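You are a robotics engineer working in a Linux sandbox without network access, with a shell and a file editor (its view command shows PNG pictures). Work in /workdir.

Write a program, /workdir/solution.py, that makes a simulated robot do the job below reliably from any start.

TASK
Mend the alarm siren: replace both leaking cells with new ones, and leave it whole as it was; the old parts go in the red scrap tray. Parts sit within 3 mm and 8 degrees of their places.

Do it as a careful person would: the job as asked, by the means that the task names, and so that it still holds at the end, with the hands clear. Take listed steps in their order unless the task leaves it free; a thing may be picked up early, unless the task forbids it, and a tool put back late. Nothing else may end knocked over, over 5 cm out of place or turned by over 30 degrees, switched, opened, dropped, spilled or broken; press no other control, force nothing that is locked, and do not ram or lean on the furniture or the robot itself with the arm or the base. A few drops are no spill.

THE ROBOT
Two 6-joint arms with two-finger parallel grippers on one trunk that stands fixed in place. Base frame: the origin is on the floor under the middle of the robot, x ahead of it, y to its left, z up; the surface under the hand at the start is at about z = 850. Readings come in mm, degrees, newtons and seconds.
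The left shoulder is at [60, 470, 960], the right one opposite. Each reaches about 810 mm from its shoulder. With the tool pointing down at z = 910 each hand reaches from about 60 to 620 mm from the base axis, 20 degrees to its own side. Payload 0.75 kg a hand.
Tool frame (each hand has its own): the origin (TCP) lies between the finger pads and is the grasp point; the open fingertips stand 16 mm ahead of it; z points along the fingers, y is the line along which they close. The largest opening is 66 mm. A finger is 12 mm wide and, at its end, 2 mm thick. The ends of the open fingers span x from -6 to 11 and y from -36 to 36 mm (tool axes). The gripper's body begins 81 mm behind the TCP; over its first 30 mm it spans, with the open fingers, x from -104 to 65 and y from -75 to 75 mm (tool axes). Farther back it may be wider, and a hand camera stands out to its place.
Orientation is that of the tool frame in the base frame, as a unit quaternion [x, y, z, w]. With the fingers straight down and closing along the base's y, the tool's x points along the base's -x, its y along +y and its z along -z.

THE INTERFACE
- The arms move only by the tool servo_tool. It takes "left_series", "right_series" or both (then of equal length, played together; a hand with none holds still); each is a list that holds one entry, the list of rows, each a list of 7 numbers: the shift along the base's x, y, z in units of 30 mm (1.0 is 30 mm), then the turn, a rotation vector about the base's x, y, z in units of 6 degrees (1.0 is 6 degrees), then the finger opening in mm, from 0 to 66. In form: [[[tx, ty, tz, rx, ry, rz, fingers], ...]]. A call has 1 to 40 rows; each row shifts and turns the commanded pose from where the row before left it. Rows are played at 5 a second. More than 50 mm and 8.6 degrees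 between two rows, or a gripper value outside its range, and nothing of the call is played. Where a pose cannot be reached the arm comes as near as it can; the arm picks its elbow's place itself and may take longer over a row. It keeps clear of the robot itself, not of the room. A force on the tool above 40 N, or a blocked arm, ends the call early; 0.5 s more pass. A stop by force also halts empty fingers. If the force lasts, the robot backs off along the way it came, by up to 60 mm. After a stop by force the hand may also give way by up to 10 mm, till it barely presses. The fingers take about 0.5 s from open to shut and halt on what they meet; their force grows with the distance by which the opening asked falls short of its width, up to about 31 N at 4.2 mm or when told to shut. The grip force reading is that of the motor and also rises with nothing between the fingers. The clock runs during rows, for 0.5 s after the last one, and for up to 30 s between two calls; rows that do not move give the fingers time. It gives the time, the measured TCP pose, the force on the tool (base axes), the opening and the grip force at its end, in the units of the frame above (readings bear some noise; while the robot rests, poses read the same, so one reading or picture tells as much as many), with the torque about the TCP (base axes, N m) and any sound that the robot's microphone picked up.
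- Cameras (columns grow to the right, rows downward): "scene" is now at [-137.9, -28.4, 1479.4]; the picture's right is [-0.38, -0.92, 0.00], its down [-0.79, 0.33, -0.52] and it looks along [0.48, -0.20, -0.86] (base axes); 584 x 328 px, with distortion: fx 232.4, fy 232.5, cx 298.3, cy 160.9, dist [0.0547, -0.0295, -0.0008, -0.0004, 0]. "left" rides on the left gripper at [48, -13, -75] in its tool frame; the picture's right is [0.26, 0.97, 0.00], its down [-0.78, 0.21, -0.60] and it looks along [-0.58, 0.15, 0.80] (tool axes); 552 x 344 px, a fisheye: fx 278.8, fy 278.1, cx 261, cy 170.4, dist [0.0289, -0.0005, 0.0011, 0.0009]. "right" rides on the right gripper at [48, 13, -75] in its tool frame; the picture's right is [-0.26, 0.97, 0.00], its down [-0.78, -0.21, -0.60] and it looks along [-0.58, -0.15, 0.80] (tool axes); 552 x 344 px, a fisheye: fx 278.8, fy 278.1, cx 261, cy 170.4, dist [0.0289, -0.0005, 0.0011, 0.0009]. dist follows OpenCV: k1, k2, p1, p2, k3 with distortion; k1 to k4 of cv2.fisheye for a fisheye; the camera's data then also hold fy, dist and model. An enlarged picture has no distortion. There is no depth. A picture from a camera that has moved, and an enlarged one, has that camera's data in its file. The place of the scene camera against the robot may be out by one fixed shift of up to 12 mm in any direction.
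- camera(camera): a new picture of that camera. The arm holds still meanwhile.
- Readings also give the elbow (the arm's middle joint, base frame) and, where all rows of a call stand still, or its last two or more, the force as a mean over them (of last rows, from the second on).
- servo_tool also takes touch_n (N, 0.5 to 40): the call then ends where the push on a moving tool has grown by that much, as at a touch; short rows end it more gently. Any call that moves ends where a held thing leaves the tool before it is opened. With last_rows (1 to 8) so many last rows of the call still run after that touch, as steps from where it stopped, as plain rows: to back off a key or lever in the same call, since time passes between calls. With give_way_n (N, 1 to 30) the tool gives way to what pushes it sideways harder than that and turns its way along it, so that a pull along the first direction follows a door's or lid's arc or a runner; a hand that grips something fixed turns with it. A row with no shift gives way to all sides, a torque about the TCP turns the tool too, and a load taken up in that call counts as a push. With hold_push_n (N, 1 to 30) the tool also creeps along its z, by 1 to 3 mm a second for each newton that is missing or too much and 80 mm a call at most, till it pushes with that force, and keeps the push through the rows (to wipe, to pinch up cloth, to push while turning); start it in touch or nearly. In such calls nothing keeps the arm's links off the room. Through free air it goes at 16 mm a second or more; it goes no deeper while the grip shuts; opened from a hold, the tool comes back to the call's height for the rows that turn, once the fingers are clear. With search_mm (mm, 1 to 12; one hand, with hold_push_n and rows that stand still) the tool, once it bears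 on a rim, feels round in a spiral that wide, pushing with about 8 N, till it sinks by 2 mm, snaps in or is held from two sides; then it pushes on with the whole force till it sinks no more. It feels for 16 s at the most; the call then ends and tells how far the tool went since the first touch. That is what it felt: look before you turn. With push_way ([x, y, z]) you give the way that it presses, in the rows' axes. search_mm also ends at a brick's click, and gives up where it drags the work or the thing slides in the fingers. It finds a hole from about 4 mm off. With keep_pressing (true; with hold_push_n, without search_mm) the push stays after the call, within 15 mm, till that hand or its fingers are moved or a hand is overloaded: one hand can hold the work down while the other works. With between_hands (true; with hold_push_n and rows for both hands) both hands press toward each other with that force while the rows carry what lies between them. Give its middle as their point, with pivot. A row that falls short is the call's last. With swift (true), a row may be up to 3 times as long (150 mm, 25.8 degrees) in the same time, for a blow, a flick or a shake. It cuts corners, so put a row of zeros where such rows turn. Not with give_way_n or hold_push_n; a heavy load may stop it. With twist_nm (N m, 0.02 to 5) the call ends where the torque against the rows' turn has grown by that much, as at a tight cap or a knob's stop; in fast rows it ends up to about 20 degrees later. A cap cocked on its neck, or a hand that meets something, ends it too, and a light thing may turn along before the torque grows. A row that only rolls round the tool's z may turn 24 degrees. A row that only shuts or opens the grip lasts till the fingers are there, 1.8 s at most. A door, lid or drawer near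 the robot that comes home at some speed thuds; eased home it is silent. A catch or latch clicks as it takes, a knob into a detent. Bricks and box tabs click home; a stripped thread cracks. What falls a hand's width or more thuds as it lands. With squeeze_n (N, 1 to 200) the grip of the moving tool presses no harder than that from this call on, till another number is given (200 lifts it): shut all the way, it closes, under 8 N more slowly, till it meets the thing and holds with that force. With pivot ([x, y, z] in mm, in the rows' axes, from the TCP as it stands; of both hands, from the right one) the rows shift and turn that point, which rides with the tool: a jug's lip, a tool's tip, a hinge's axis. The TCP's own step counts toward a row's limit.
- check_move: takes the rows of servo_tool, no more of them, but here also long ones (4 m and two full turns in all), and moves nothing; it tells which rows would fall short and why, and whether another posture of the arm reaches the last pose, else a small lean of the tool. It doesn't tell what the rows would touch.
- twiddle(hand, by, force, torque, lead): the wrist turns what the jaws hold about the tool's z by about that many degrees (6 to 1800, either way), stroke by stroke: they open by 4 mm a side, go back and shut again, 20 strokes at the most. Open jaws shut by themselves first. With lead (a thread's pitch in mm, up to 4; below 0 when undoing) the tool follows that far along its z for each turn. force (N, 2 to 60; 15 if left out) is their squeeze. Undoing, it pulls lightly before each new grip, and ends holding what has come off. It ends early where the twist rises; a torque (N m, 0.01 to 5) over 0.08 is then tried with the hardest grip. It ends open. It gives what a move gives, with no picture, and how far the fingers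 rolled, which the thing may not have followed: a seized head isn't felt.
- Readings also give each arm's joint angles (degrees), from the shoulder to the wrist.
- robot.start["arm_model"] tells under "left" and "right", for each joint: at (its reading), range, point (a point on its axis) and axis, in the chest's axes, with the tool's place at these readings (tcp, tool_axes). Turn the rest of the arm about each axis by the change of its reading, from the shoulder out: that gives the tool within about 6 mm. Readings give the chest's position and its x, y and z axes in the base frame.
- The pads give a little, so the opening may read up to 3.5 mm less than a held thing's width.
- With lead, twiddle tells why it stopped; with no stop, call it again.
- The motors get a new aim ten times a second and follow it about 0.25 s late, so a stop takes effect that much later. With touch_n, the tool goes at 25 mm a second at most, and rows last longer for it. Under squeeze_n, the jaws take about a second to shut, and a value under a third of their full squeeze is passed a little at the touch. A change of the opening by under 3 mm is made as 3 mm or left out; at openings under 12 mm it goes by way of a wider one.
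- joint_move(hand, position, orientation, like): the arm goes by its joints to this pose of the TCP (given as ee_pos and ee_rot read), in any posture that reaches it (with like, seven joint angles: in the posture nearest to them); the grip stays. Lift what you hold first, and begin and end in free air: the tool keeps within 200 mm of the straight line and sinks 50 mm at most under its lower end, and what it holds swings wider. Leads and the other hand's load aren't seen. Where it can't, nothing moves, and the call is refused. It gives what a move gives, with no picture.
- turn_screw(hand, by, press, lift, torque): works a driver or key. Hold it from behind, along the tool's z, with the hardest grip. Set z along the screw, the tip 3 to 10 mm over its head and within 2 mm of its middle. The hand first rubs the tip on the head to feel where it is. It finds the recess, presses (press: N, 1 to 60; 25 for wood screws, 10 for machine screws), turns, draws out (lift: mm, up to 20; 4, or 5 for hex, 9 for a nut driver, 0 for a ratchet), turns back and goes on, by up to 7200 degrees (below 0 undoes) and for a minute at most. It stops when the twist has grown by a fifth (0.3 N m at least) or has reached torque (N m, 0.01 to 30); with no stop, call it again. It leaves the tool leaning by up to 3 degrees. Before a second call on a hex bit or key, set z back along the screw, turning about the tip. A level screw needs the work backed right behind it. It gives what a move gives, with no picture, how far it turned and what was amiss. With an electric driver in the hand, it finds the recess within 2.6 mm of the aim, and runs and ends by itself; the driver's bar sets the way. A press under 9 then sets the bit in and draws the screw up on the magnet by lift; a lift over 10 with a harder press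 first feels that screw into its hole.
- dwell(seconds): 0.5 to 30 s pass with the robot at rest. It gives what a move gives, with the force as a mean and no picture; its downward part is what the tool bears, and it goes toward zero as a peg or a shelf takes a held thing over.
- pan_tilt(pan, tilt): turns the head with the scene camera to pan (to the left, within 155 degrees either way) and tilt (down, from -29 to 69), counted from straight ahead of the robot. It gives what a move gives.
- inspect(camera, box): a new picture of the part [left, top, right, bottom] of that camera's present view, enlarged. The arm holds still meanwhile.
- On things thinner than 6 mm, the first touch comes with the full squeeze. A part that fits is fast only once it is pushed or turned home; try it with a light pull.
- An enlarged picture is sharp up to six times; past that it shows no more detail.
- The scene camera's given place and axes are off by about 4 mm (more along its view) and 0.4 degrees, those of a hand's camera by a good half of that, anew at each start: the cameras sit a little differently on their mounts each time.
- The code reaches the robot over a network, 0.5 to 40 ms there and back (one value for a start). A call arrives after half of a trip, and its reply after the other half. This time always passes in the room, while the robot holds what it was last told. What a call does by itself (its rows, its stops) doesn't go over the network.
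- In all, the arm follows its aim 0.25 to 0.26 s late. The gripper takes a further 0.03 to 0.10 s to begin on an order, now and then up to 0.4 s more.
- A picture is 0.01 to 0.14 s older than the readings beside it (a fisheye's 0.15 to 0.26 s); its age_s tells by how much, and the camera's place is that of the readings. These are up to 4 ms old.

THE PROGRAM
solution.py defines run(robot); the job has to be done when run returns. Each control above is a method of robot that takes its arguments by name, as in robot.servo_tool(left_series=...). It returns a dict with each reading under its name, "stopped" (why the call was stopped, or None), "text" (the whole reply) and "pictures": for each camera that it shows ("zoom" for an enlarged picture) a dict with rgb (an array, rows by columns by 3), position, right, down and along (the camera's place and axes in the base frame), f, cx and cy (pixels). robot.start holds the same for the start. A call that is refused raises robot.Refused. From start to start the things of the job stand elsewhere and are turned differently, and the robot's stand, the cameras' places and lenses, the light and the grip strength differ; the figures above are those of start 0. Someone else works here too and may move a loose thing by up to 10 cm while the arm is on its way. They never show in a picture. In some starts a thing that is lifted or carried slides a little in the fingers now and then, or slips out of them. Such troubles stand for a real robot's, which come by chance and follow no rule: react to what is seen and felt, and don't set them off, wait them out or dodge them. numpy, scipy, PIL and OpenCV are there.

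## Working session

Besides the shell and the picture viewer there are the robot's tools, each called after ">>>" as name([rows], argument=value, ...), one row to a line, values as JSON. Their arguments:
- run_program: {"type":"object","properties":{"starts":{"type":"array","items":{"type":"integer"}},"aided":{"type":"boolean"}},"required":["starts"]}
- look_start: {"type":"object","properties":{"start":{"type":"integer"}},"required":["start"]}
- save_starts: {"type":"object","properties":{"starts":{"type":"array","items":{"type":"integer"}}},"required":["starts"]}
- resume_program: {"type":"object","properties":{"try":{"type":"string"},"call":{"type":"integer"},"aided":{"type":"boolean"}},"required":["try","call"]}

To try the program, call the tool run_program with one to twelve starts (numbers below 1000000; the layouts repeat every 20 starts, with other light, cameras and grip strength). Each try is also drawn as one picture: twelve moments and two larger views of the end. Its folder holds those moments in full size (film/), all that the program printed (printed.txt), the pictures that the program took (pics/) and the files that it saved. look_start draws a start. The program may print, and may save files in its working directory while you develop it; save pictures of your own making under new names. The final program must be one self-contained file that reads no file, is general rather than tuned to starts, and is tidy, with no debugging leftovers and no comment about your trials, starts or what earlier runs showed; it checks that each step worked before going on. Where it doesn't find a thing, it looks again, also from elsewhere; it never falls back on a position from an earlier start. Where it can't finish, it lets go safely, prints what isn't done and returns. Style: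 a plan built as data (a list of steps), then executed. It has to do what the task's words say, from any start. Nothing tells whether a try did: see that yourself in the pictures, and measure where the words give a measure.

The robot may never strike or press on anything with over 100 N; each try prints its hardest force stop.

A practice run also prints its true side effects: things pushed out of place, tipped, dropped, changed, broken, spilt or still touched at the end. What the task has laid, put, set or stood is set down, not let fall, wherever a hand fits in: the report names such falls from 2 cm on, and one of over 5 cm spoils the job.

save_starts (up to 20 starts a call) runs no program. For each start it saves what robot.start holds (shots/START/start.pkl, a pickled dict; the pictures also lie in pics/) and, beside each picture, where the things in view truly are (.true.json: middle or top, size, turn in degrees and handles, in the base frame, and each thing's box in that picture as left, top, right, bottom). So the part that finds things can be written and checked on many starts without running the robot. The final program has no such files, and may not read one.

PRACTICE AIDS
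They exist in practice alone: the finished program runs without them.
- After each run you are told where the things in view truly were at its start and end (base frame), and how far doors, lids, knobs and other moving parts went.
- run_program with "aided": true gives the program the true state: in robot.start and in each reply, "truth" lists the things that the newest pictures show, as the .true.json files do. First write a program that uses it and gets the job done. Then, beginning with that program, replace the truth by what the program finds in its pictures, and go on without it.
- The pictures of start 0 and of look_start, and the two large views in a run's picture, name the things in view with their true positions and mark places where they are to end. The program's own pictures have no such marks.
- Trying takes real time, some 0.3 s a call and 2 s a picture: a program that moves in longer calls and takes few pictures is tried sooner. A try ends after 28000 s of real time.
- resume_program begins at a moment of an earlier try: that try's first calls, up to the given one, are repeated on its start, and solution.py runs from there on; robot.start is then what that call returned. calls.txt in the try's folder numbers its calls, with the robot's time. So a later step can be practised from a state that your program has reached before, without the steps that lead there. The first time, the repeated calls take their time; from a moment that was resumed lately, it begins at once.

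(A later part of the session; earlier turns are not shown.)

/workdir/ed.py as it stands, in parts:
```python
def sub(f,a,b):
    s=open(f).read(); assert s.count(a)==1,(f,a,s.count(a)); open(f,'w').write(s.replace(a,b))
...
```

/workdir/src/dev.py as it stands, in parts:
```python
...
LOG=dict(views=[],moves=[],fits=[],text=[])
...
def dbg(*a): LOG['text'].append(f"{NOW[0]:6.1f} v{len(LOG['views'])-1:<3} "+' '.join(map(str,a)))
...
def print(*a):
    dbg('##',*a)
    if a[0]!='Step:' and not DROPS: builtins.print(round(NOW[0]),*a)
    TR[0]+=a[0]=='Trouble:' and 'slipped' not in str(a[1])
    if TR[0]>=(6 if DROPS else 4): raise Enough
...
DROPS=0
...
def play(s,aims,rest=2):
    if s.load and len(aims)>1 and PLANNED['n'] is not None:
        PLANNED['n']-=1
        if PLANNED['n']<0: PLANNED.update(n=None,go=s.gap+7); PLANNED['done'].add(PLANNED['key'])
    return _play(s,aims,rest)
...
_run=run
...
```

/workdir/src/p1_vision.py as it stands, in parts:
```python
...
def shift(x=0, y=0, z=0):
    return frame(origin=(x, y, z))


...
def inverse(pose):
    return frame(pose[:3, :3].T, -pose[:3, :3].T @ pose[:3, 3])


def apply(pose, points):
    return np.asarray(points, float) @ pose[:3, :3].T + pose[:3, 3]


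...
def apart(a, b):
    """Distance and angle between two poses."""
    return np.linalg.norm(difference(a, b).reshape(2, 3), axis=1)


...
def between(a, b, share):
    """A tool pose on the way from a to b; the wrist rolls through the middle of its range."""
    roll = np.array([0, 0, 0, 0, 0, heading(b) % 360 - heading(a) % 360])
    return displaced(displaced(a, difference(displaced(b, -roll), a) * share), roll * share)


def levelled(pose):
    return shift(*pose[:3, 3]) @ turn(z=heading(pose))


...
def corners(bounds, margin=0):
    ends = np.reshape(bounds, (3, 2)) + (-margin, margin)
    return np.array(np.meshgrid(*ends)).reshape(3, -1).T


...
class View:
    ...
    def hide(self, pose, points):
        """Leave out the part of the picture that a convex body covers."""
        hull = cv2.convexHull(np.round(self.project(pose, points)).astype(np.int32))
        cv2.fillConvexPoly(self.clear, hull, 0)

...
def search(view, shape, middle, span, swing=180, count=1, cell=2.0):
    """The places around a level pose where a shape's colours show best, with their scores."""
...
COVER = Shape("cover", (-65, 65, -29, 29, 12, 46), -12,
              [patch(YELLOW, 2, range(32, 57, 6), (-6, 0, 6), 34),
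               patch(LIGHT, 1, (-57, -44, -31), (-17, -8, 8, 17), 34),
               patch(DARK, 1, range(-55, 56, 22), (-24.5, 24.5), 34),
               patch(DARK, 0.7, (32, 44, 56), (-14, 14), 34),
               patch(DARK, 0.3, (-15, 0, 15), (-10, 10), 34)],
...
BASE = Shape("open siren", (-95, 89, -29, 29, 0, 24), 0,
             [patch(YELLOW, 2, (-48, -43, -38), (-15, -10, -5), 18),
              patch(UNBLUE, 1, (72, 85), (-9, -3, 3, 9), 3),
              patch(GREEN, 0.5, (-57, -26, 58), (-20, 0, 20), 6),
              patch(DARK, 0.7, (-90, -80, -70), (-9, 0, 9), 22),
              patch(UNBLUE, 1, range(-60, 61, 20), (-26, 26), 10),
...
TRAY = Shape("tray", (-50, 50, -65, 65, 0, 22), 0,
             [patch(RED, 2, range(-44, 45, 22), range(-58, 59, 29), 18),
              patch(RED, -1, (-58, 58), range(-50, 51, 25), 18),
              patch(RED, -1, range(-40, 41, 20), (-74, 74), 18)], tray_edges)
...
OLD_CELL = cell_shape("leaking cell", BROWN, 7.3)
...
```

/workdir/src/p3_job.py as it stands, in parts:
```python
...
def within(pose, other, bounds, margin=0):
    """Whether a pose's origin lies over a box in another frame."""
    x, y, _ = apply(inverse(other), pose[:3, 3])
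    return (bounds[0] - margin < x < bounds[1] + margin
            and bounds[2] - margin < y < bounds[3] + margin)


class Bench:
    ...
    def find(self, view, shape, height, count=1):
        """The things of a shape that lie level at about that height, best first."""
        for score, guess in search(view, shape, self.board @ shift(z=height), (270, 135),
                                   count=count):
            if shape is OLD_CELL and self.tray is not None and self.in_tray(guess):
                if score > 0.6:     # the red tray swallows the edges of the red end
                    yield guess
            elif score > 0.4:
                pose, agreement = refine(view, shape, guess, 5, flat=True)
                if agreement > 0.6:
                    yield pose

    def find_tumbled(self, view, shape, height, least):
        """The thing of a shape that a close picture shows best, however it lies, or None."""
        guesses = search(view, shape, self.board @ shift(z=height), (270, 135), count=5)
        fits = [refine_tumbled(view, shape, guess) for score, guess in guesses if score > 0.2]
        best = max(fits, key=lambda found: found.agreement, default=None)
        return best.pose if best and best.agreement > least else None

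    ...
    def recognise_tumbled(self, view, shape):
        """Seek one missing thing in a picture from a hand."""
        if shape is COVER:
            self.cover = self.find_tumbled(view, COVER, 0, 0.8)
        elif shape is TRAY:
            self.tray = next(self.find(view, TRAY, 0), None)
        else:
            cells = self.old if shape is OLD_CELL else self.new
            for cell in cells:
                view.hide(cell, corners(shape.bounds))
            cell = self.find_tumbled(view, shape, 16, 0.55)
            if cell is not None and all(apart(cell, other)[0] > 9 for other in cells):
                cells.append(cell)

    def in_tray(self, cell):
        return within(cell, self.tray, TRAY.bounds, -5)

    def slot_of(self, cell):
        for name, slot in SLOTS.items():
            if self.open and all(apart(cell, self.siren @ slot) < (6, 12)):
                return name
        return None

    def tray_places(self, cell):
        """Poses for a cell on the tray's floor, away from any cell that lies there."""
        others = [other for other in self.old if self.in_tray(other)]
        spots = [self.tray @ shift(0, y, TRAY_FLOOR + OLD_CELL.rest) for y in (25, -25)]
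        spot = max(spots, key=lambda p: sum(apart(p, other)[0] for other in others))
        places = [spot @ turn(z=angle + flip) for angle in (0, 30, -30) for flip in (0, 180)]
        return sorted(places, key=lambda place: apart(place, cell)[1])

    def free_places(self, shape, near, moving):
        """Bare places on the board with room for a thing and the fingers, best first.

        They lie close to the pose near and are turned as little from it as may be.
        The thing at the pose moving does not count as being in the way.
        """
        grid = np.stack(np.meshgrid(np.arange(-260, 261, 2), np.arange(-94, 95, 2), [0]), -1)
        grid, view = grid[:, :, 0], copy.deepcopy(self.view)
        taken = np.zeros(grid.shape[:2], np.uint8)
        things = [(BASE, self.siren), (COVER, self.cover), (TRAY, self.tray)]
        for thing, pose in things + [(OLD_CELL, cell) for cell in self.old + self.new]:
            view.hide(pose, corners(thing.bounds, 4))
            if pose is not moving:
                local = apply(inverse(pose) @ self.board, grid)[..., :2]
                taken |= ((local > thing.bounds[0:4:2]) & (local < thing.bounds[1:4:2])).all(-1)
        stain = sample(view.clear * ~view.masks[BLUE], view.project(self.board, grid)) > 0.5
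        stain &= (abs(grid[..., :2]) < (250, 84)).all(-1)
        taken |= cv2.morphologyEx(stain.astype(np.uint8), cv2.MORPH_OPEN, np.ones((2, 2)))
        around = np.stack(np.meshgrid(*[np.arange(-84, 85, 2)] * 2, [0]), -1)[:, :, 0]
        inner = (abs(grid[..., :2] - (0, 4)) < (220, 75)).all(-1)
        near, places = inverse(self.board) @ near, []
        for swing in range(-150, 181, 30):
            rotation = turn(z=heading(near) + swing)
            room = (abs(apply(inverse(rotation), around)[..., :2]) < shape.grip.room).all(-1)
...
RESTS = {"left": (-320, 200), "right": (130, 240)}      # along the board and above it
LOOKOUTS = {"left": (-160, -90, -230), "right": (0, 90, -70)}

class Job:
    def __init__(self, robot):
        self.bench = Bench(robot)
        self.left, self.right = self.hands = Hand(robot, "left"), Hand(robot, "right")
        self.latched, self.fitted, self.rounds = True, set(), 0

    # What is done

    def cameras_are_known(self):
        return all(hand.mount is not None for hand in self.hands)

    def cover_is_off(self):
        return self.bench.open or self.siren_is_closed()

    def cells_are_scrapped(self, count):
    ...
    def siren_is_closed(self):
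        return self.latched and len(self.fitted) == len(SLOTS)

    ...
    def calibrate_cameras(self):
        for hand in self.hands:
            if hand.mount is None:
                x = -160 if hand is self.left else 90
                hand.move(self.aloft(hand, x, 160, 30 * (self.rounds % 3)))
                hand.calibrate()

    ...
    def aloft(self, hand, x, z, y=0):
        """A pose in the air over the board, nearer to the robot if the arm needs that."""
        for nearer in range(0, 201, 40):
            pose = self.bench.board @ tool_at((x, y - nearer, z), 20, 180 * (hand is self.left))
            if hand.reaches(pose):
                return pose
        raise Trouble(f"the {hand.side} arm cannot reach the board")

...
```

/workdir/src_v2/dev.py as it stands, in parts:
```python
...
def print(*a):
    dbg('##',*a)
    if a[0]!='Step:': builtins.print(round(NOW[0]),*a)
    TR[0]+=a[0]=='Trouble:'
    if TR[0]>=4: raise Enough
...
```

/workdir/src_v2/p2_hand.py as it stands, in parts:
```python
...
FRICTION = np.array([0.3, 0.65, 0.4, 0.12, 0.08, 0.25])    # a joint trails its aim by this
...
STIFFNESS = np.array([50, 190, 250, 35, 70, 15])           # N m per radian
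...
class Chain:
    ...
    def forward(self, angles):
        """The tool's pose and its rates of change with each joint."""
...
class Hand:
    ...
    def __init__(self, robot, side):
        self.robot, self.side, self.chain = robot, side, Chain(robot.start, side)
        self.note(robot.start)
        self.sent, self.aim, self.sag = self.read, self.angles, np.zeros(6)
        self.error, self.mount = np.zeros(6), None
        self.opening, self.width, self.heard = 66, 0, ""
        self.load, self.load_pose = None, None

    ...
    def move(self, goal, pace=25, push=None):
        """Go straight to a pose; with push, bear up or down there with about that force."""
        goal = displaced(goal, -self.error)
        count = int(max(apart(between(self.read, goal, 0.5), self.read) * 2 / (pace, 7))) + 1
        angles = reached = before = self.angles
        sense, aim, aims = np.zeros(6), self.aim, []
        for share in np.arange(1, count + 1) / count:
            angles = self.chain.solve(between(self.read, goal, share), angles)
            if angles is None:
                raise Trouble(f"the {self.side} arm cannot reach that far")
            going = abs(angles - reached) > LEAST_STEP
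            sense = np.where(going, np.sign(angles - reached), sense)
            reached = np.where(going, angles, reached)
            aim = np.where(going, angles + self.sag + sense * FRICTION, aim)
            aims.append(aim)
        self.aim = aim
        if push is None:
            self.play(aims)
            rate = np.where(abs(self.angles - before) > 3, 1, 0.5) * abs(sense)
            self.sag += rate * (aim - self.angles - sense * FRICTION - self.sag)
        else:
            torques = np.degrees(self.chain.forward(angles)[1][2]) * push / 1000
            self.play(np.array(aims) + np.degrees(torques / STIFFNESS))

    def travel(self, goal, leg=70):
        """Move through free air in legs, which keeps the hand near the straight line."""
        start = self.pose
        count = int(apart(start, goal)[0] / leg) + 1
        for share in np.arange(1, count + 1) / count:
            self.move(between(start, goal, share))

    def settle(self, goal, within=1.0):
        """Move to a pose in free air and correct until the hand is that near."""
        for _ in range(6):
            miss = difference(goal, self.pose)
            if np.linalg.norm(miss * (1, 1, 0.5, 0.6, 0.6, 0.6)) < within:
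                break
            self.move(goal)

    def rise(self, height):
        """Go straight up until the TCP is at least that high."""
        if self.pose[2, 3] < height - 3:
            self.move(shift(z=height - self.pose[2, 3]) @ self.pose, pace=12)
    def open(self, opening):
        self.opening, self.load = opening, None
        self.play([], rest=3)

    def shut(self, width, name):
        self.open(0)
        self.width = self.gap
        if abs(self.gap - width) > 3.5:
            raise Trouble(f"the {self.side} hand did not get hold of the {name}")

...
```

```bash
cd /workdir && sed -n 330,800p src/p3_job.py; cat src/dev.py; cat mk.sh; cat ed.py
```

```text
        """Go to where the hand's camera shows a thing: over its middle, or as near as it gets."""
        over_middle = shift(z=76) @ pose @ frame(hold[:3, :3]) @ shift(12, 0, -TIP)
        over_hold = shift(z=60) @ pose @ hold
        vantages = (between(over_middle, over_hold, share) for share in np.arange(0, 1, 0.1))
        hand.rise(self.bench.board[2, 3] + 80)
        hand.move(next(filter(hand.reaches, vantages), over_hold))

    def approach_known(self, hand, shape, known, goal):
        """Come down toward a goal, correcting the hand twice by a thing of known place."""
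        self.hover(hand, known, inverse(known) @ goal)
        for span in (45, 0):
            self.align(hand, shape, known, span)
            hand.settle(shift(z=24) @ goal, 1.5)

    def approach_loose(self, hand, shape, pose, hold):
        """Come down toward a loose thing, looking twice; gives its pose."""
        self.hover(hand, levelled(pose), hold)
        for span in (26, 0):
            pose = sight(hand.look(), shape, pose, span, least=0.5)
            hand.settle(unpitched(pose, shape.grip.tips) @ shift(z=24) @ hold, 1.5)
        return pose

    def steady(self, hand, shape, known):
        """Grip the siren's block and bear down on it."""
        hold = self.bench.siren @ tool_at(BLOCK, 30, 180)
        hand.opening = 50
        self.approach_known(hand, shape, known, shift(z=10) @ hold)
        hand.settle(hold, 2)
        hand.shut(28, "siren")
        hand.move(hand.pose, push=-8)

    def pick(self, hand, shape, pose, hold, fast):
        """Take a thing up; one that is fast in the siren is pulled while the other hand holds."""
        bench, holder = self.bench, self.roles()[0]
        hand.opening = shape.grip.opening
        if fast:
            mark, known = (BASE, bench.siren) if bench.open else (COVER, bench.cover)
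            self.steady(holder, mark, known)
            self.approach_known(hand, mark, known, pose @ hold)
        else:
            pose = self.approach_loose(hand, shape, pose, hold)
        self.descend(hand, unpitched(pose, shape.grip.tips), hold)
        hand.shut(shape.grip.width, shape.name)
        load_pose = inverse(hand.pose) @ pose
        if fast:
            self.pull(hand, shape)
        if shape is COVER:
            self.latched = False
        hand.load, hand.load_pose = shape, load_pose
        self.lift(hand)
        if fast:
            self.withdraw(holder)
        self.gauge(hand)

    def descend(self, hand, pose, hold):
        """Lower the open fingers around a thing, no farther than they go freely."""
        hand.settle(pose @ shift(z=14) @ hold)
        for height in (9, 4, 0):
            goal = pose @ shift(z=height) @ hold
            hand.move(goal)
            if hand.pose[2, 3] - goal[2, 3] > 5:
                break

    def pull(self, hand, shape):
        start = hand.pose
        for force in range(4, 33, 2):
            hand.move(shift(z=1) @ start, push=force)
            if hand.pose[2, 3] - start[2, 3] > 3:
                return
        raise Trouble(f"the {shape.name} does not come loose")

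    def placing(self, hand, place):
        """The tool's pose that brings its load to a place, tipped if it hangs too far askew."""
        tool = place @ inverse(hand.load_pose)
        lean = np.degrees(np.arcsin(tool[2, 0]))
        excess = lean - np.clip(lean, *LEANS)
        rise = hand.load.bounds[1] * abs(np.sin(np.radians(excess)))
        return displaced(place, np.r_[0, 0, rise, -excess * tool[:3, 1]]) @ inverse(hand.load_pose)

    def raised(self, hand, tool):
        """A pose of the tool, shifted so that its load is at carrying height."""
        lowest = apply(tool @ hand.load_pose, corners(hand.load.bounds))[:, 2].min()
        return shift(z=self.bench.board[2, 3] + CARRY - lowest) @ tool

    def lift(self, hand):
        hand.rise(self.raised(hand, hand.pose)[2, 3])

    def carry(self, hand, place, back=0):
        """Bring the load over a place, or short of it on the camera's side for a better view."""
        self.lift(hand)
        goal = self.raised(hand, self.placing(hand, place))
        hand.travel(levelled(goal) @ shift(x=back) @ inverse(levelled(goal)) @ goal)

    def lay(self, hand, place):
        goal = self.placing(hand, place)
        hand.settle(shift(z=14) @ goal, 2)
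        hand.move(shift(z=-1) @ goal, pace=4, push=-2)
        self.release(hand, hand.load.grip.opening)

    def press_home(self, hand, seat, height, opening):
        """Lower the load onto its seat and press harder and harder until it snaps in."""
        shape, goal = hand.load, self.placing(hand, seat)
        if apart(goal @ hand.load_pose, seat)[1] > 2:
            raise Trouble(f"the {shape.name} hangs askew in the hand")
        hand.settle(shift(z=height) @ goal, 0.7)
        for share in (0.75, 0.5):
            hand.move(shift(z=height * share) @ goal)
        hand.heard = ""
        hand.move(goal, pace=3, push=0)
        for force in range(3, 31, 3):
            hand.move(goal, push=-force)
            if "snap" in hand.heard:
                break
        miss = apart(hand.held, seat)
        self.release(hand, opening)
        if "snap" not in hand.heard or any(miss > (5, 5)):
            raise Trouble(f"the {shape.name} did not snap in")

    def release(self, hand, opening):
        hand.move(hand.pose, push=0)
        hand.open(opening)
        hand.rise(self.bench.board[2, 3] + 80)

    def withdraw(self, hand):
        """Set down whatever a hand still holds, and take the hand to its rest."""
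        bench = self.bench
        if hand.load and hand.gap > hand.width - 3:
            bench.look()
            for place in bench.free_places(hand.load, levelled(hand.held), None):
                if self.allows(hand, self.placing(hand, place)):
                    self.carry(hand, place)
                    self.lay(hand, place)
                    break
        hand.load = None
        if hand.opening == 0:
            self.release(hand, min(hand.gap + 11, 66))
        hand.rise(bench.board[2, 3] + 80)
        rest = self.aloft(hand, *RESTS[hand.side])
        beyond = (hand.pose - rest)[:3, 3] @ bench.board[:3, 0]
        if hand is self.right and beyond > 60:
            hand.move(shift(*-beyond * bench.board[:3, 0]) @ hand.pose)
        if apart(hand.pose, rest)[0] > 25:
            hand.move(rest, pace=35)

    def take_stock(self):
        """Clear the hands away and find all things, with the hands' cameras too if need be."""
        bench = self.bench
        if bench.board is None:
            bench.find_board()
        for hand in self.hands[::-1]:
            self.withdraw(hand)
        bench.survey()
        if not self.cameras_are_known():
            return
        for number, hand in itertools.product(range(3), self.hands[::-1]):
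            if self.lacking():
                hand.opening = 66
                y = (0, 30, -30)[self.rounds % 3]
                hand.move(self.aloft(hand, LOOKOUTS[hand.side][number], 120, y))
                bench.recognise_tumbled(hand.look(), self.lacking())
                self.withdraw(hand)
        if self.lacking():
            raise Trouble(f"cannot find the {self.lacking().name}")
        if bench.open:
            self.latched = False
            self.fitted &= {bench.slot_of(cell) for cell in bench.new}
        elif self.latched:
            bench.siren = bench.cover.copy()

    def lacking(self):
        bench = self.bench
        old, new = (2, 2) if bench.open else (2 * bool(self.fitted), 2 - len(self.fitted))
        for shape, missing in ((TRAY, bench.tray is None), (COVER, bench.cover is None),
                               (OLD_CELL, len(bench.old) < old), (NEW_CELL, len(bench.new) < new)):
            if missing:
                return shape
        return None


# ---------------------------------------------------------------- the plan

Step = namedtuple("Step", "name action is_done arguments", defaults=[()])

PLAN = [
    Step("calibrate the hand cameras", Job.calibrate_cameras, Job.cameras_are_known),
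    Step("take the cover off", Job.take_cover_off, Job.cover_is_off),
    Step("scrap the first leaking cell", Job.scrap_cell, Job.cells_are_scrapped, (1,)),
    Step("scrap the second leaking cell", Job.scrap_cell, Job.cells_are_scrapped, (2,)),
    Step("fit the rear new cell", Job.fit_cell, Job.cell_is_fitted, ("rear",)),
    Step("fit the front new cell", Job.fit_cell, Job.cell_is_fitted, ("front",)),
    Step("put the cover on", Job.put_cover_on, Job.siren_is_closed),
]
ROUNDS = 26


def run(robot):
    """Look, then work on the first step that is not done, until all are."""
    job, remaining = Job(robot), PLAN
    for job.rounds in range(1, ROUNDS + 1):
        try:
            job.take_stock()
            remaining = list(itertools.dropwhile(
                lambda step: step.is_done(job, *step.arguments), PLAN))
            if not remaining:
                print("The siren is mended and the leaking cells are in the tray.")
                return
            if job.rounds < ROUNDS:
                print("Step:", remaining[0].name)
                remaining[0].action(job, *remaining[0].arguments)
        except (Trouble, robot.Refused) as trouble:
            print("Trouble:", trouble)
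    print("Not done:", "; ".join(step.name for step in remaining))


# ======================= dev hooks
import pickle,time,builtins,traceback
np.set_printoptions(precision=2,suppress=True,linewidth=200)
LOG=dict(views=[],moves=[],fits=[],text=[])
NOW=[0]
def pp(p): return None if p is None else np.r_[p[:3,3],Rotation.from_matrix(p[:3,:3]).as_euler('xyz',degrees=True)].round(1).tolist()
def dbg(*a): LOG['text'].append(f"{NOW[0]:6.1f} v{len(LOG['views'])-1:<3} "+' '.join(map(str,a)))
class Enough(Exception): pass
TR=[0]
def print(*a):
    dbg('##',*a)
    if a[0]!='Step:' and not DROPS: builtins.print(round(NOW[0]),*a)
    TR[0]+=a[0]=='Trouble:' and 'slipped' not in str(a[1])
    if TR[0]>=(6 if DROPS else 4): raise Enough
_vi=View.__init__
def _vinit(s,pic):
    _vi(s,pic); s.n=len(LOG['views']); LOG['views'].append(dict(pic=pic,t=NOW[0]))
View.__init__=_vinit
_look=Hand.look
def _lk(s,*a,**k):
    v=_look(s,*a,**k); LOG['views'][v.n].update(side=s.side,read=s.read,pose=s.pose,cam=v.pose,gap=s.gap,load=s.load and (s.load.name,s.load_pose),mount=s.mount); return v
Hand.look=_lk
_fit=fit
def fit(view,guess,model,spread,reaches):
    p,q=_fit(view,guess,model,spread,reaches); LOG['fits'].append(dict(n=view.n,guess=guess,pose=p,q=q,edges=model(view.eye(p)).astype(np.float32),cam=view.pose,clear=np.packbits(view.clear>.5),spread=spread,reaches=reaches)); return Fit(p,q)
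_rt=refine_tumbled
def refine_tumbled(*a):
    n0=len(LOG['fits']); r=_rt(*a); LOG['fits'][n0:]=[max(LOG['fits'][n0:],key=lambda f:f['q'])]; return r
_sight=sight
def sight(view,shape,expected,*a,**k):
    n0=len(LOG['fits'])
    try: p=_sight(view,shape,expected,*a,**k)
    except Trouble: dbg(' sight FAILED',shape.name,a,round(max(f['q'] for f in LOG['fits'][n0:]),2)); raise
    LOG['fits'][-1].update(shape=shape.name,expected=expected)
    dbg(' sight',shape.name,a,round(max(f['q'] for f in LOG['fits'][n0:]),2),pp(inverse(expected)@p)); return p
_note=Hand.note
def _nt(s,r):
    _note(s,r); s.reply=r; NOW[0]=r['time']
    for row in r['text'].splitlines():
        if 'heard' in row or 'short' in row: dbg('   !',row[:150])
Hand.note=_nt
_mv=Hand.move
def _move(s,goal,*a,**k):
    b=s.angles; sag=s.sag.copy(); aim0=s.aim; p0=s.pose
    try: _mv(s,goal,*a,**k)
    finally:
        LOG['moves'].append(dict(side=s.side,t=s.reply['time'],goal=goal,p0=p0,pose=s.pose,before=b,aim0=aim0,aim=s.aim,angles=s.angles,sag=sag,push=k.get('push'),force=force(s),want=s.chain.solve(displaced(goal,-s.error),s.angles),gap=s.gap))
        B=JOB[0].bench.board
        dbg('    mv',s.side[0],'tips',apply(inverse(B)@goal,(0,0,TIP)).round(1),'miss',(difference(s.pose,goal).reshape(2,3)@B[:3,:3]).ravel().round(1),'push',k.get('push'),'F',force(s).round(1),'gap',s.gap)
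Hand.move=_move
def force(h): return np.array(h.reply.get(h.side+'_mean force') or h.reply[h.side+'_wrist_force'])
JOB=[None]
def _after(cls,name,f):
    g=getattr(cls,name)
    def w(s,*a,**k):
        try: return g(s,*a,**k)
        finally: f(s,*a,**k)
    setattr(cls,name,w)
_after(Job,'__init__',lambda s,r:JOB.__setitem__(0,s))
_after(Hand,'anchor',lambda s,*a:dbg('  error',s.side,s.error))
_after(Hand,'shut',lambda s,*a:dbg('  shut',s.side,s.gap,s.reply[s.side+'_grip_force']))
_after(Hand,'calibrate',lambda s:dbg('  mount',s.side,pp(s.mount),[round(float(f['q']),2) for f in LOG['fits'][-2:]]))
def _st(b,v):
    r=lambda p:None if p is None else [round(x) for x in (*(inverse(b.board)@p)[:2,3],heading(inverse(b.board)@p))]
    dbg(' bench',pp(b.board)[:3],'open',b.open,'siren',r(b.siren),'cover',r(b.cover),'tray',r(b.tray),'old',[r(c) for c in b.old],'new',[r(c) for c in b.new])
_after(Bench,'recognise',_st)
_after(Bench,'recognise_tumbled',lambda b,v,sh:(dbg(' tumbled',sh.name,pp(inverse(b.board)@(b.cover if sh is COVER else ([np.eye(4)]+(b.old if sh is OLD_CELL else b.new))[-1])) if b.cover is not None else None),_st(b,v)))
DROPS=0
PLANNED=dict(n=None,done=set(),go=False)
_lift=Job.lift; _pick=Job.pick
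def pick(s,hand,shape,*a):
    key=(shape.name,len(s.fitted),sum(map(s.bench.in_tray,s.bench.old)))
    PLANNED['n']=None
    if DROPS and key not in PLANNED['done'] and RNG[0].random()<DROPS: PLANNED.update(n=int(RNG[0].choice([0,1,1,1,2,2,2,3])),key=key)
    return _pick(s,hand,shape,*a)
Job.pick=pick
RNG=[None]
_play=Hand.play
def play(s,aims,rest=2):
    if s.load and len(aims)>1 and PLANNED['n'] is not None:
        PLANNED['n']-=1
        if PLANNED['n']<0: PLANNED.update(n=None,go=s.gap+7); PLANNED['done'].add(PLANNED['key'])
    return _play(s,aims,rest)
Hand.play=play
class Clumsy:
    def __init__(s,r): s.r=r
    def __getattr__(s,k): return getattr(s.r,k)
    def servo_tool(s,**k):
        if not PLANNED['go']: return s.r.servo_tool(**k)
        (name,(rows,)),=k.items(); at=int(RNG[0].integers(0,len(rows)-1))
        rows=[list(r[:6])+[min(66,PLANNED['go']) if i>=at else r[6]] for i,r in enumerate(rows)]; PLANNED['go']=False
        dbg('## DROP row',at,'of',len(rows)); s.r.servo_tool(**{name:[rows]})
        h=JOB[0].hands[name[0]=='r']; h.opening=66
        r=s.r.servo_tool(**{name:[[[0]*6+[rows[-1][6]]]*2]}); r=dict(r); r[h.side+'_finger_gap']=0; h.opening=rows[-1][6]; return r
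_run=run
def run(robot):
    RNG[0]=np.random.default_rng(int(robot.start['pictures']['scene']['rgb'].sum())%100000)
    try: _run(Clumsy(robot))
    except Enough: pass
    finally:
        pickle.dump(LOG,open('log.pkl','wb')); open('dbg.txt','w').write('\n'.join(LOG['text'])+'\n')
#!/bin/sh
cd /workdir
if [ "$1" = final ]; then cat src/p1_vision.py src/p2_hand.py src/p3_job.py > solution.py; else cat src/p1_vision.py src/p2_hand.py src/p3_job.py src/dev.py > solution.py; [ -n "$1" ] && sed -i "s/^DROPS=0/DROPS=$1/" solution.py; fi
python -c "import ast;ast.parse(open('solution.py').read())" && wc -l solution.py; python -m pyflakes solution.py 2>/dev/null | head
def sub(f,a,b):
    s=open(f).read(); assert s.count(a)==1,(f,a,s.count(a)); open(f,'w').write(s.replace(a,b))
V='/workdir/src/p1_vision.py'; H='/workdir/src/p2_hand.py'; J='/workdir/src/p3_job.py'; D='/workdir/src/dev.py'
```

```bash
cd /workdir && cp -r src src_v3 && python - <<'EOF'
from ed import *
# practice build: logging only, no staged drops
s=open(D).read()
s=s[:s.index('DROPS=0\nPLANNED')]+'''_run=run
def run(robot):
    try: _run(robot)
    except Enough: pass
    finally:
        pickle.dump(LOG,open('log.pkl','wb')); open('dbg.txt','w').write('\\n'.join(LOG['text'])+'\\n')
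'''
s=s.replace("if a[0]!='Step:' and not DROPS:","if a[0]!='Step:':").replace("(6 if DROPS else 4)","8")
open(D,'w').write(s)
open('mk.sh','w').write('''#!/bin/sh
cd /workdir
if [ "$1" = final ]; then cat src/p1_vision.py src/p2_hand.py src/p3_job.py > solution.py; else cat src/p1_vision.py src/p2_hand.py src/p3_job.py src/dev.py > solution.py; fi
python -c "import ast;ast.parse(open('solution.py').read())" && wc -l solution.py; python -m pyflakes solution.py 2>/dev/null | head
''')

# 1: blocked fingers
sub(H,'''        self.opening, self.width, self.heard = 66, 0, ""
''','''        self.opening, self.width, self.heard, self.blocked = 66, 0, "", False
''')
sub(H,'''        self.aim = aim
        if push is None:
            self.play(aims)
            rate = np.where(abs(self.angles - before) > 3, 1, 0.5) * abs(sense)
            self.sag += rate * (aim - self.angles - sense * FRICTION - self.sag)
        else:
            torques = np.degrees(self.chain.forward(angles)[1][2]) * push / 1000
            self.play(np.array(aims) + np.degrees(torques / STIFFNESS))
''','''        self.aim, short = aim, apart(goal, self.read)[0] < 30
        torques = np.degrees(self.chain.forward(angles)[1][2]) * (push or 0) / 1000
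        self.play(np.array(aims) + np.degrees(torques / STIFFNESS))
        self.blocked = short and self.read[2, 3] > goal[2, 3] + 5
        if push is None and not self.blocked:
            rate = np.where(abs(self.angles - before) > 3, 1, 0.5) * abs(sense)
            self.sag += rate * (aim - self.angles - sense * FRICTION - self.sag)
''')
sub(H,'''                break
            self.move(goal)
''','''                break
            self.move(goal)
            if self.blocked:
                break
''')
sub(J,'''            goal = pose @ shift(z=height) @ hold
            hand.move(goal)
            if hand.pose[2, 3] - goal[2, 3] > 5:
                break
''','''            hand.move(pose @ shift(z=height) @ hold)
            if hand.blocked:
                break
''')
# 4
sub(H,"abs(self.gap - width) > 3.5","abs(self.gap - width) > 2.5")
# 5
sub(H,"if agreement > 0.6:","if agreement > 0.75:")
sub(J,'''                x = -160 if hand is self.left else 90
                hand.move(self.aloft(hand, x, 160, 30 * (self.rounds % 3)))
''','''                hand.move(self.aloft(hand, *CLEAR_VIEWS[hand.side], self.sidestep))
''')
sub(J,'''                y = (0, 30, -30)[self.rounds % 3]
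                hand.move(self.aloft(hand, LOOKOUTS[hand.side][number], 120, y))
''','''                hand.move(self.aloft(hand, LOOKOUTS[hand.side][number], 120, self.sidestep))
''')
sub(J,'''        self.latched, self.fitted, self.rounds = True, set(), 0
''','''        self.latched, self.fitted, self.rounds = True, set(), 0

    @property
    def sidestep(self):
        """How far across the board the hands look from; it changes from round to round."""
        return (-30, 0, 30)[self.rounds % 3]
''')
sub(J,'''LOOKOUTS = {''','''CLEAR_VIEWS = {"left": (-112, 80), "right": (90, 160)}   # with bare board behind the fingertips
LOOKOUTS = {''')
# 6
sub(H,"self.move(between(start, goal, share))","self.move(between(start, goal, share), pace=15)")
# 3
sub(J,'''            for cell in cells:
                view.hide(cell, corners(shape.bounds))
            cell = self.find_tumbled(view, shape, 16, 0.55)
            if cell is not None and all(apart(cell, other)[0] > 9 for other in cells):
                cells.append(cell)
''','''            for cell in cells:
                seen = search(view, shape, levelled(cell), (24, 24), 10)[0][1]
                view.hide(seen, corners(shape.bounds, 2))
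            cell = self.find_tumbled(view, shape, 16, 0.55)
            if cell is not None:
                cells.append(cell)
''')
# 2
sub(J,'''        return self.bench.open or self.siren_is_closed()
''','''        return self.siren_is_closed() or self.bench.open and not self.bench.cover_is_in_the_way()
''')
sub(J,'''    def tray_places(self, cell):''','''    def cover_is_in_the_way(self):
        """Whether the cover lies where a finger has to go to take up a loose cell."""
        return any(within(cell @ shift(y=y), self.cover, COVER.bounds, 4)
                   for cell in self.old + self.new for y in (-13, 13)
                   if not self.in_tray(cell) and not self.slot_of(cell))

    def tray_places(self, cell):''')
sub(J,'''        things = [(BASE, self.siren), (COVER, self.cover), (TRAY, self.tray)]
        for thing, pose in things + [(OLD_CELL, cell) for cell in self.old + self.new]:
            view.hide(pose, corners(thing.bounds, 4))
            if pose is not moving:
                local = apply(inverse(pose) @ self.board, grid)[..., :2]
                taken |= ((local > thing.bounds[0:4:2]) & (local < thing.bounds[1:4:2])).all(-1)
''','''        things = [(BASE, self.siren, 0), (COVER, self.cover, 0), (TRAY, self.tray, 0)]
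        for thing, pose, margin in things + [(OLD_CELL, cell, 7) for cell in self.old + self.new]:
            view.hide(pose, corners(thing.bounds, 4))
            if pose is not moving:
                local = apply(inverse(pose) @ self.board, grid)[..., :2]
                low, high = corners(thing.bounds, margin)[[0, -1], :2]
                taken |= ((local > low) & (local < high)).all(-1)
''')
EOF
./mk.sh; ls runs | tail -3; ls runs/017* | head -20; grep -h "sight new cell" runs/01[678]*/*/dbg.txt 2>/dev/null | awk '$6=="()"{print $7}' | sort -n | head -20 | tr '\n' ' '; cat rep.py
```

```text
1280 solution.py
018_start109
018_start113
018_start29
runs/017_start21:
calls.txt
dbg.txt
film
film.png
log.pkl
pics
printed.txt
solution.py

runs/017_start25:
calls.txt
dbg.txt
film
film.png
log.pkl
pics
printed.txt
solution.py

"""short account of runs: rep.py RUN"""
import sys,glob,re
for d in sorted(glob.glob(f'runs/{sys.argv[1]}*')):
    T=open(d+'/dbg.txt').read().splitlines(); o=[]
    for l in T:
        m=re.match(r'\s*([\d.]+) v(\d+)\s+(.*)',l); x=m.group(3); v=m.group(2)
        if x.startswith('## Step:'): o.append(x[9:].replace('calibrate the hand cameras','cal').replace('take the cover off','OFF').replace('scrap the first leaking cell','S1').replace('scrap the second leaking cell','S2').replace('fit the rear new cell','F1').replace('fit the front new cell','F2').replace('put the cover on','ON')+f'@{v}')
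        elif 'DROP' in x: o.append('drop')
        elif x.startswith('## Trouble') and 'slipped' not in x: o.append(f'[{v}: {x[12:75]}]')
        elif x.startswith('## ') and 'Trouble' not in x: o.append(x[3:16])
        elif x.startswith('tumbled'): o.append('t')
    print(d[5:],T[-1].split()[0],' '.join(o))
```

```bash
cd /workdir && python - <<'EOF'
import glob,re,numpy as np,collections
R=collections.defaultdict(list)
for f in glob.glob('runs/01[678]*/dbg.txt'):
    for l in open(f):
        m=re.search(r'sight (FAILED )?([a-z ]+?) (\(.*?\)) ([\d.]+)',l)
        if m: R[m.group(2),m.group(3),bool(m.group(1))].append(float(m.group(4)))
for k,v in sorted(R.items()): print(k,len(v),np.percentile(v,[0,2,10,50]).round(2))
EOF
python u9.py 016 017 2>&1 | tail -5
```

```text
('cover', '()', False) 78 [0.95 0.96 1.   1.  ]
('cover', '(0,)', False) 80 [0.98 0.98 1.   1.  ]
('cover', '(26,)', False) 32 [0.97 0.99 1.   1.  ]
('cover', '(45,)', False) 48 [0.99 1.   1.   1.  ]
('leaking cell', '()', False) 81 [0.63 0.68 0.81 0.9 ]
('leaking cell', '(0,)', False) 38 [0.84 0.85 0.9  0.94]
('leaking cell', '(26,)', False) 38 [0.92 0.93 0.96 0.98]
('leaking cell', '(26,)', True) 1 [0.07 0.07 0.07 0.07]
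('new cell', '()', False) 127 [0.53 0.57 0.64 0.84]
('new cell', '()', True) 1 [0.34 0.34 0.34 0.34]
('new cell', '(0,)', False) 54 [0.77 0.93 0.96 0.98]
('new cell', '(26,)', False) 54 [0.88 0.88 0.93 0.96]
('open siren', '()', False) 22 [0.88 0.89 0.91 0.94]
('open siren', '(0,)', False) 154 [0.75 0.8  0.84 0.92]
('open siren', '(30,)', False) 41 [0.87 0.87 0.89 0.94]
('open siren', '(45,)', False) 114 [0.87 0.91 0.92 0.96]
('tray', '()', False) 41 [0.81 0.85 1.   1.  ]
Traceback (most recent call last):
  File "/workdir/u9.py", line 10, in <module>
    L=load(run); print('==',run); n0=int(run.split('start')[1])%20
                                         ~~~~~~~~~~~~~~~~~~^^^
IndexError: list index out of range
```

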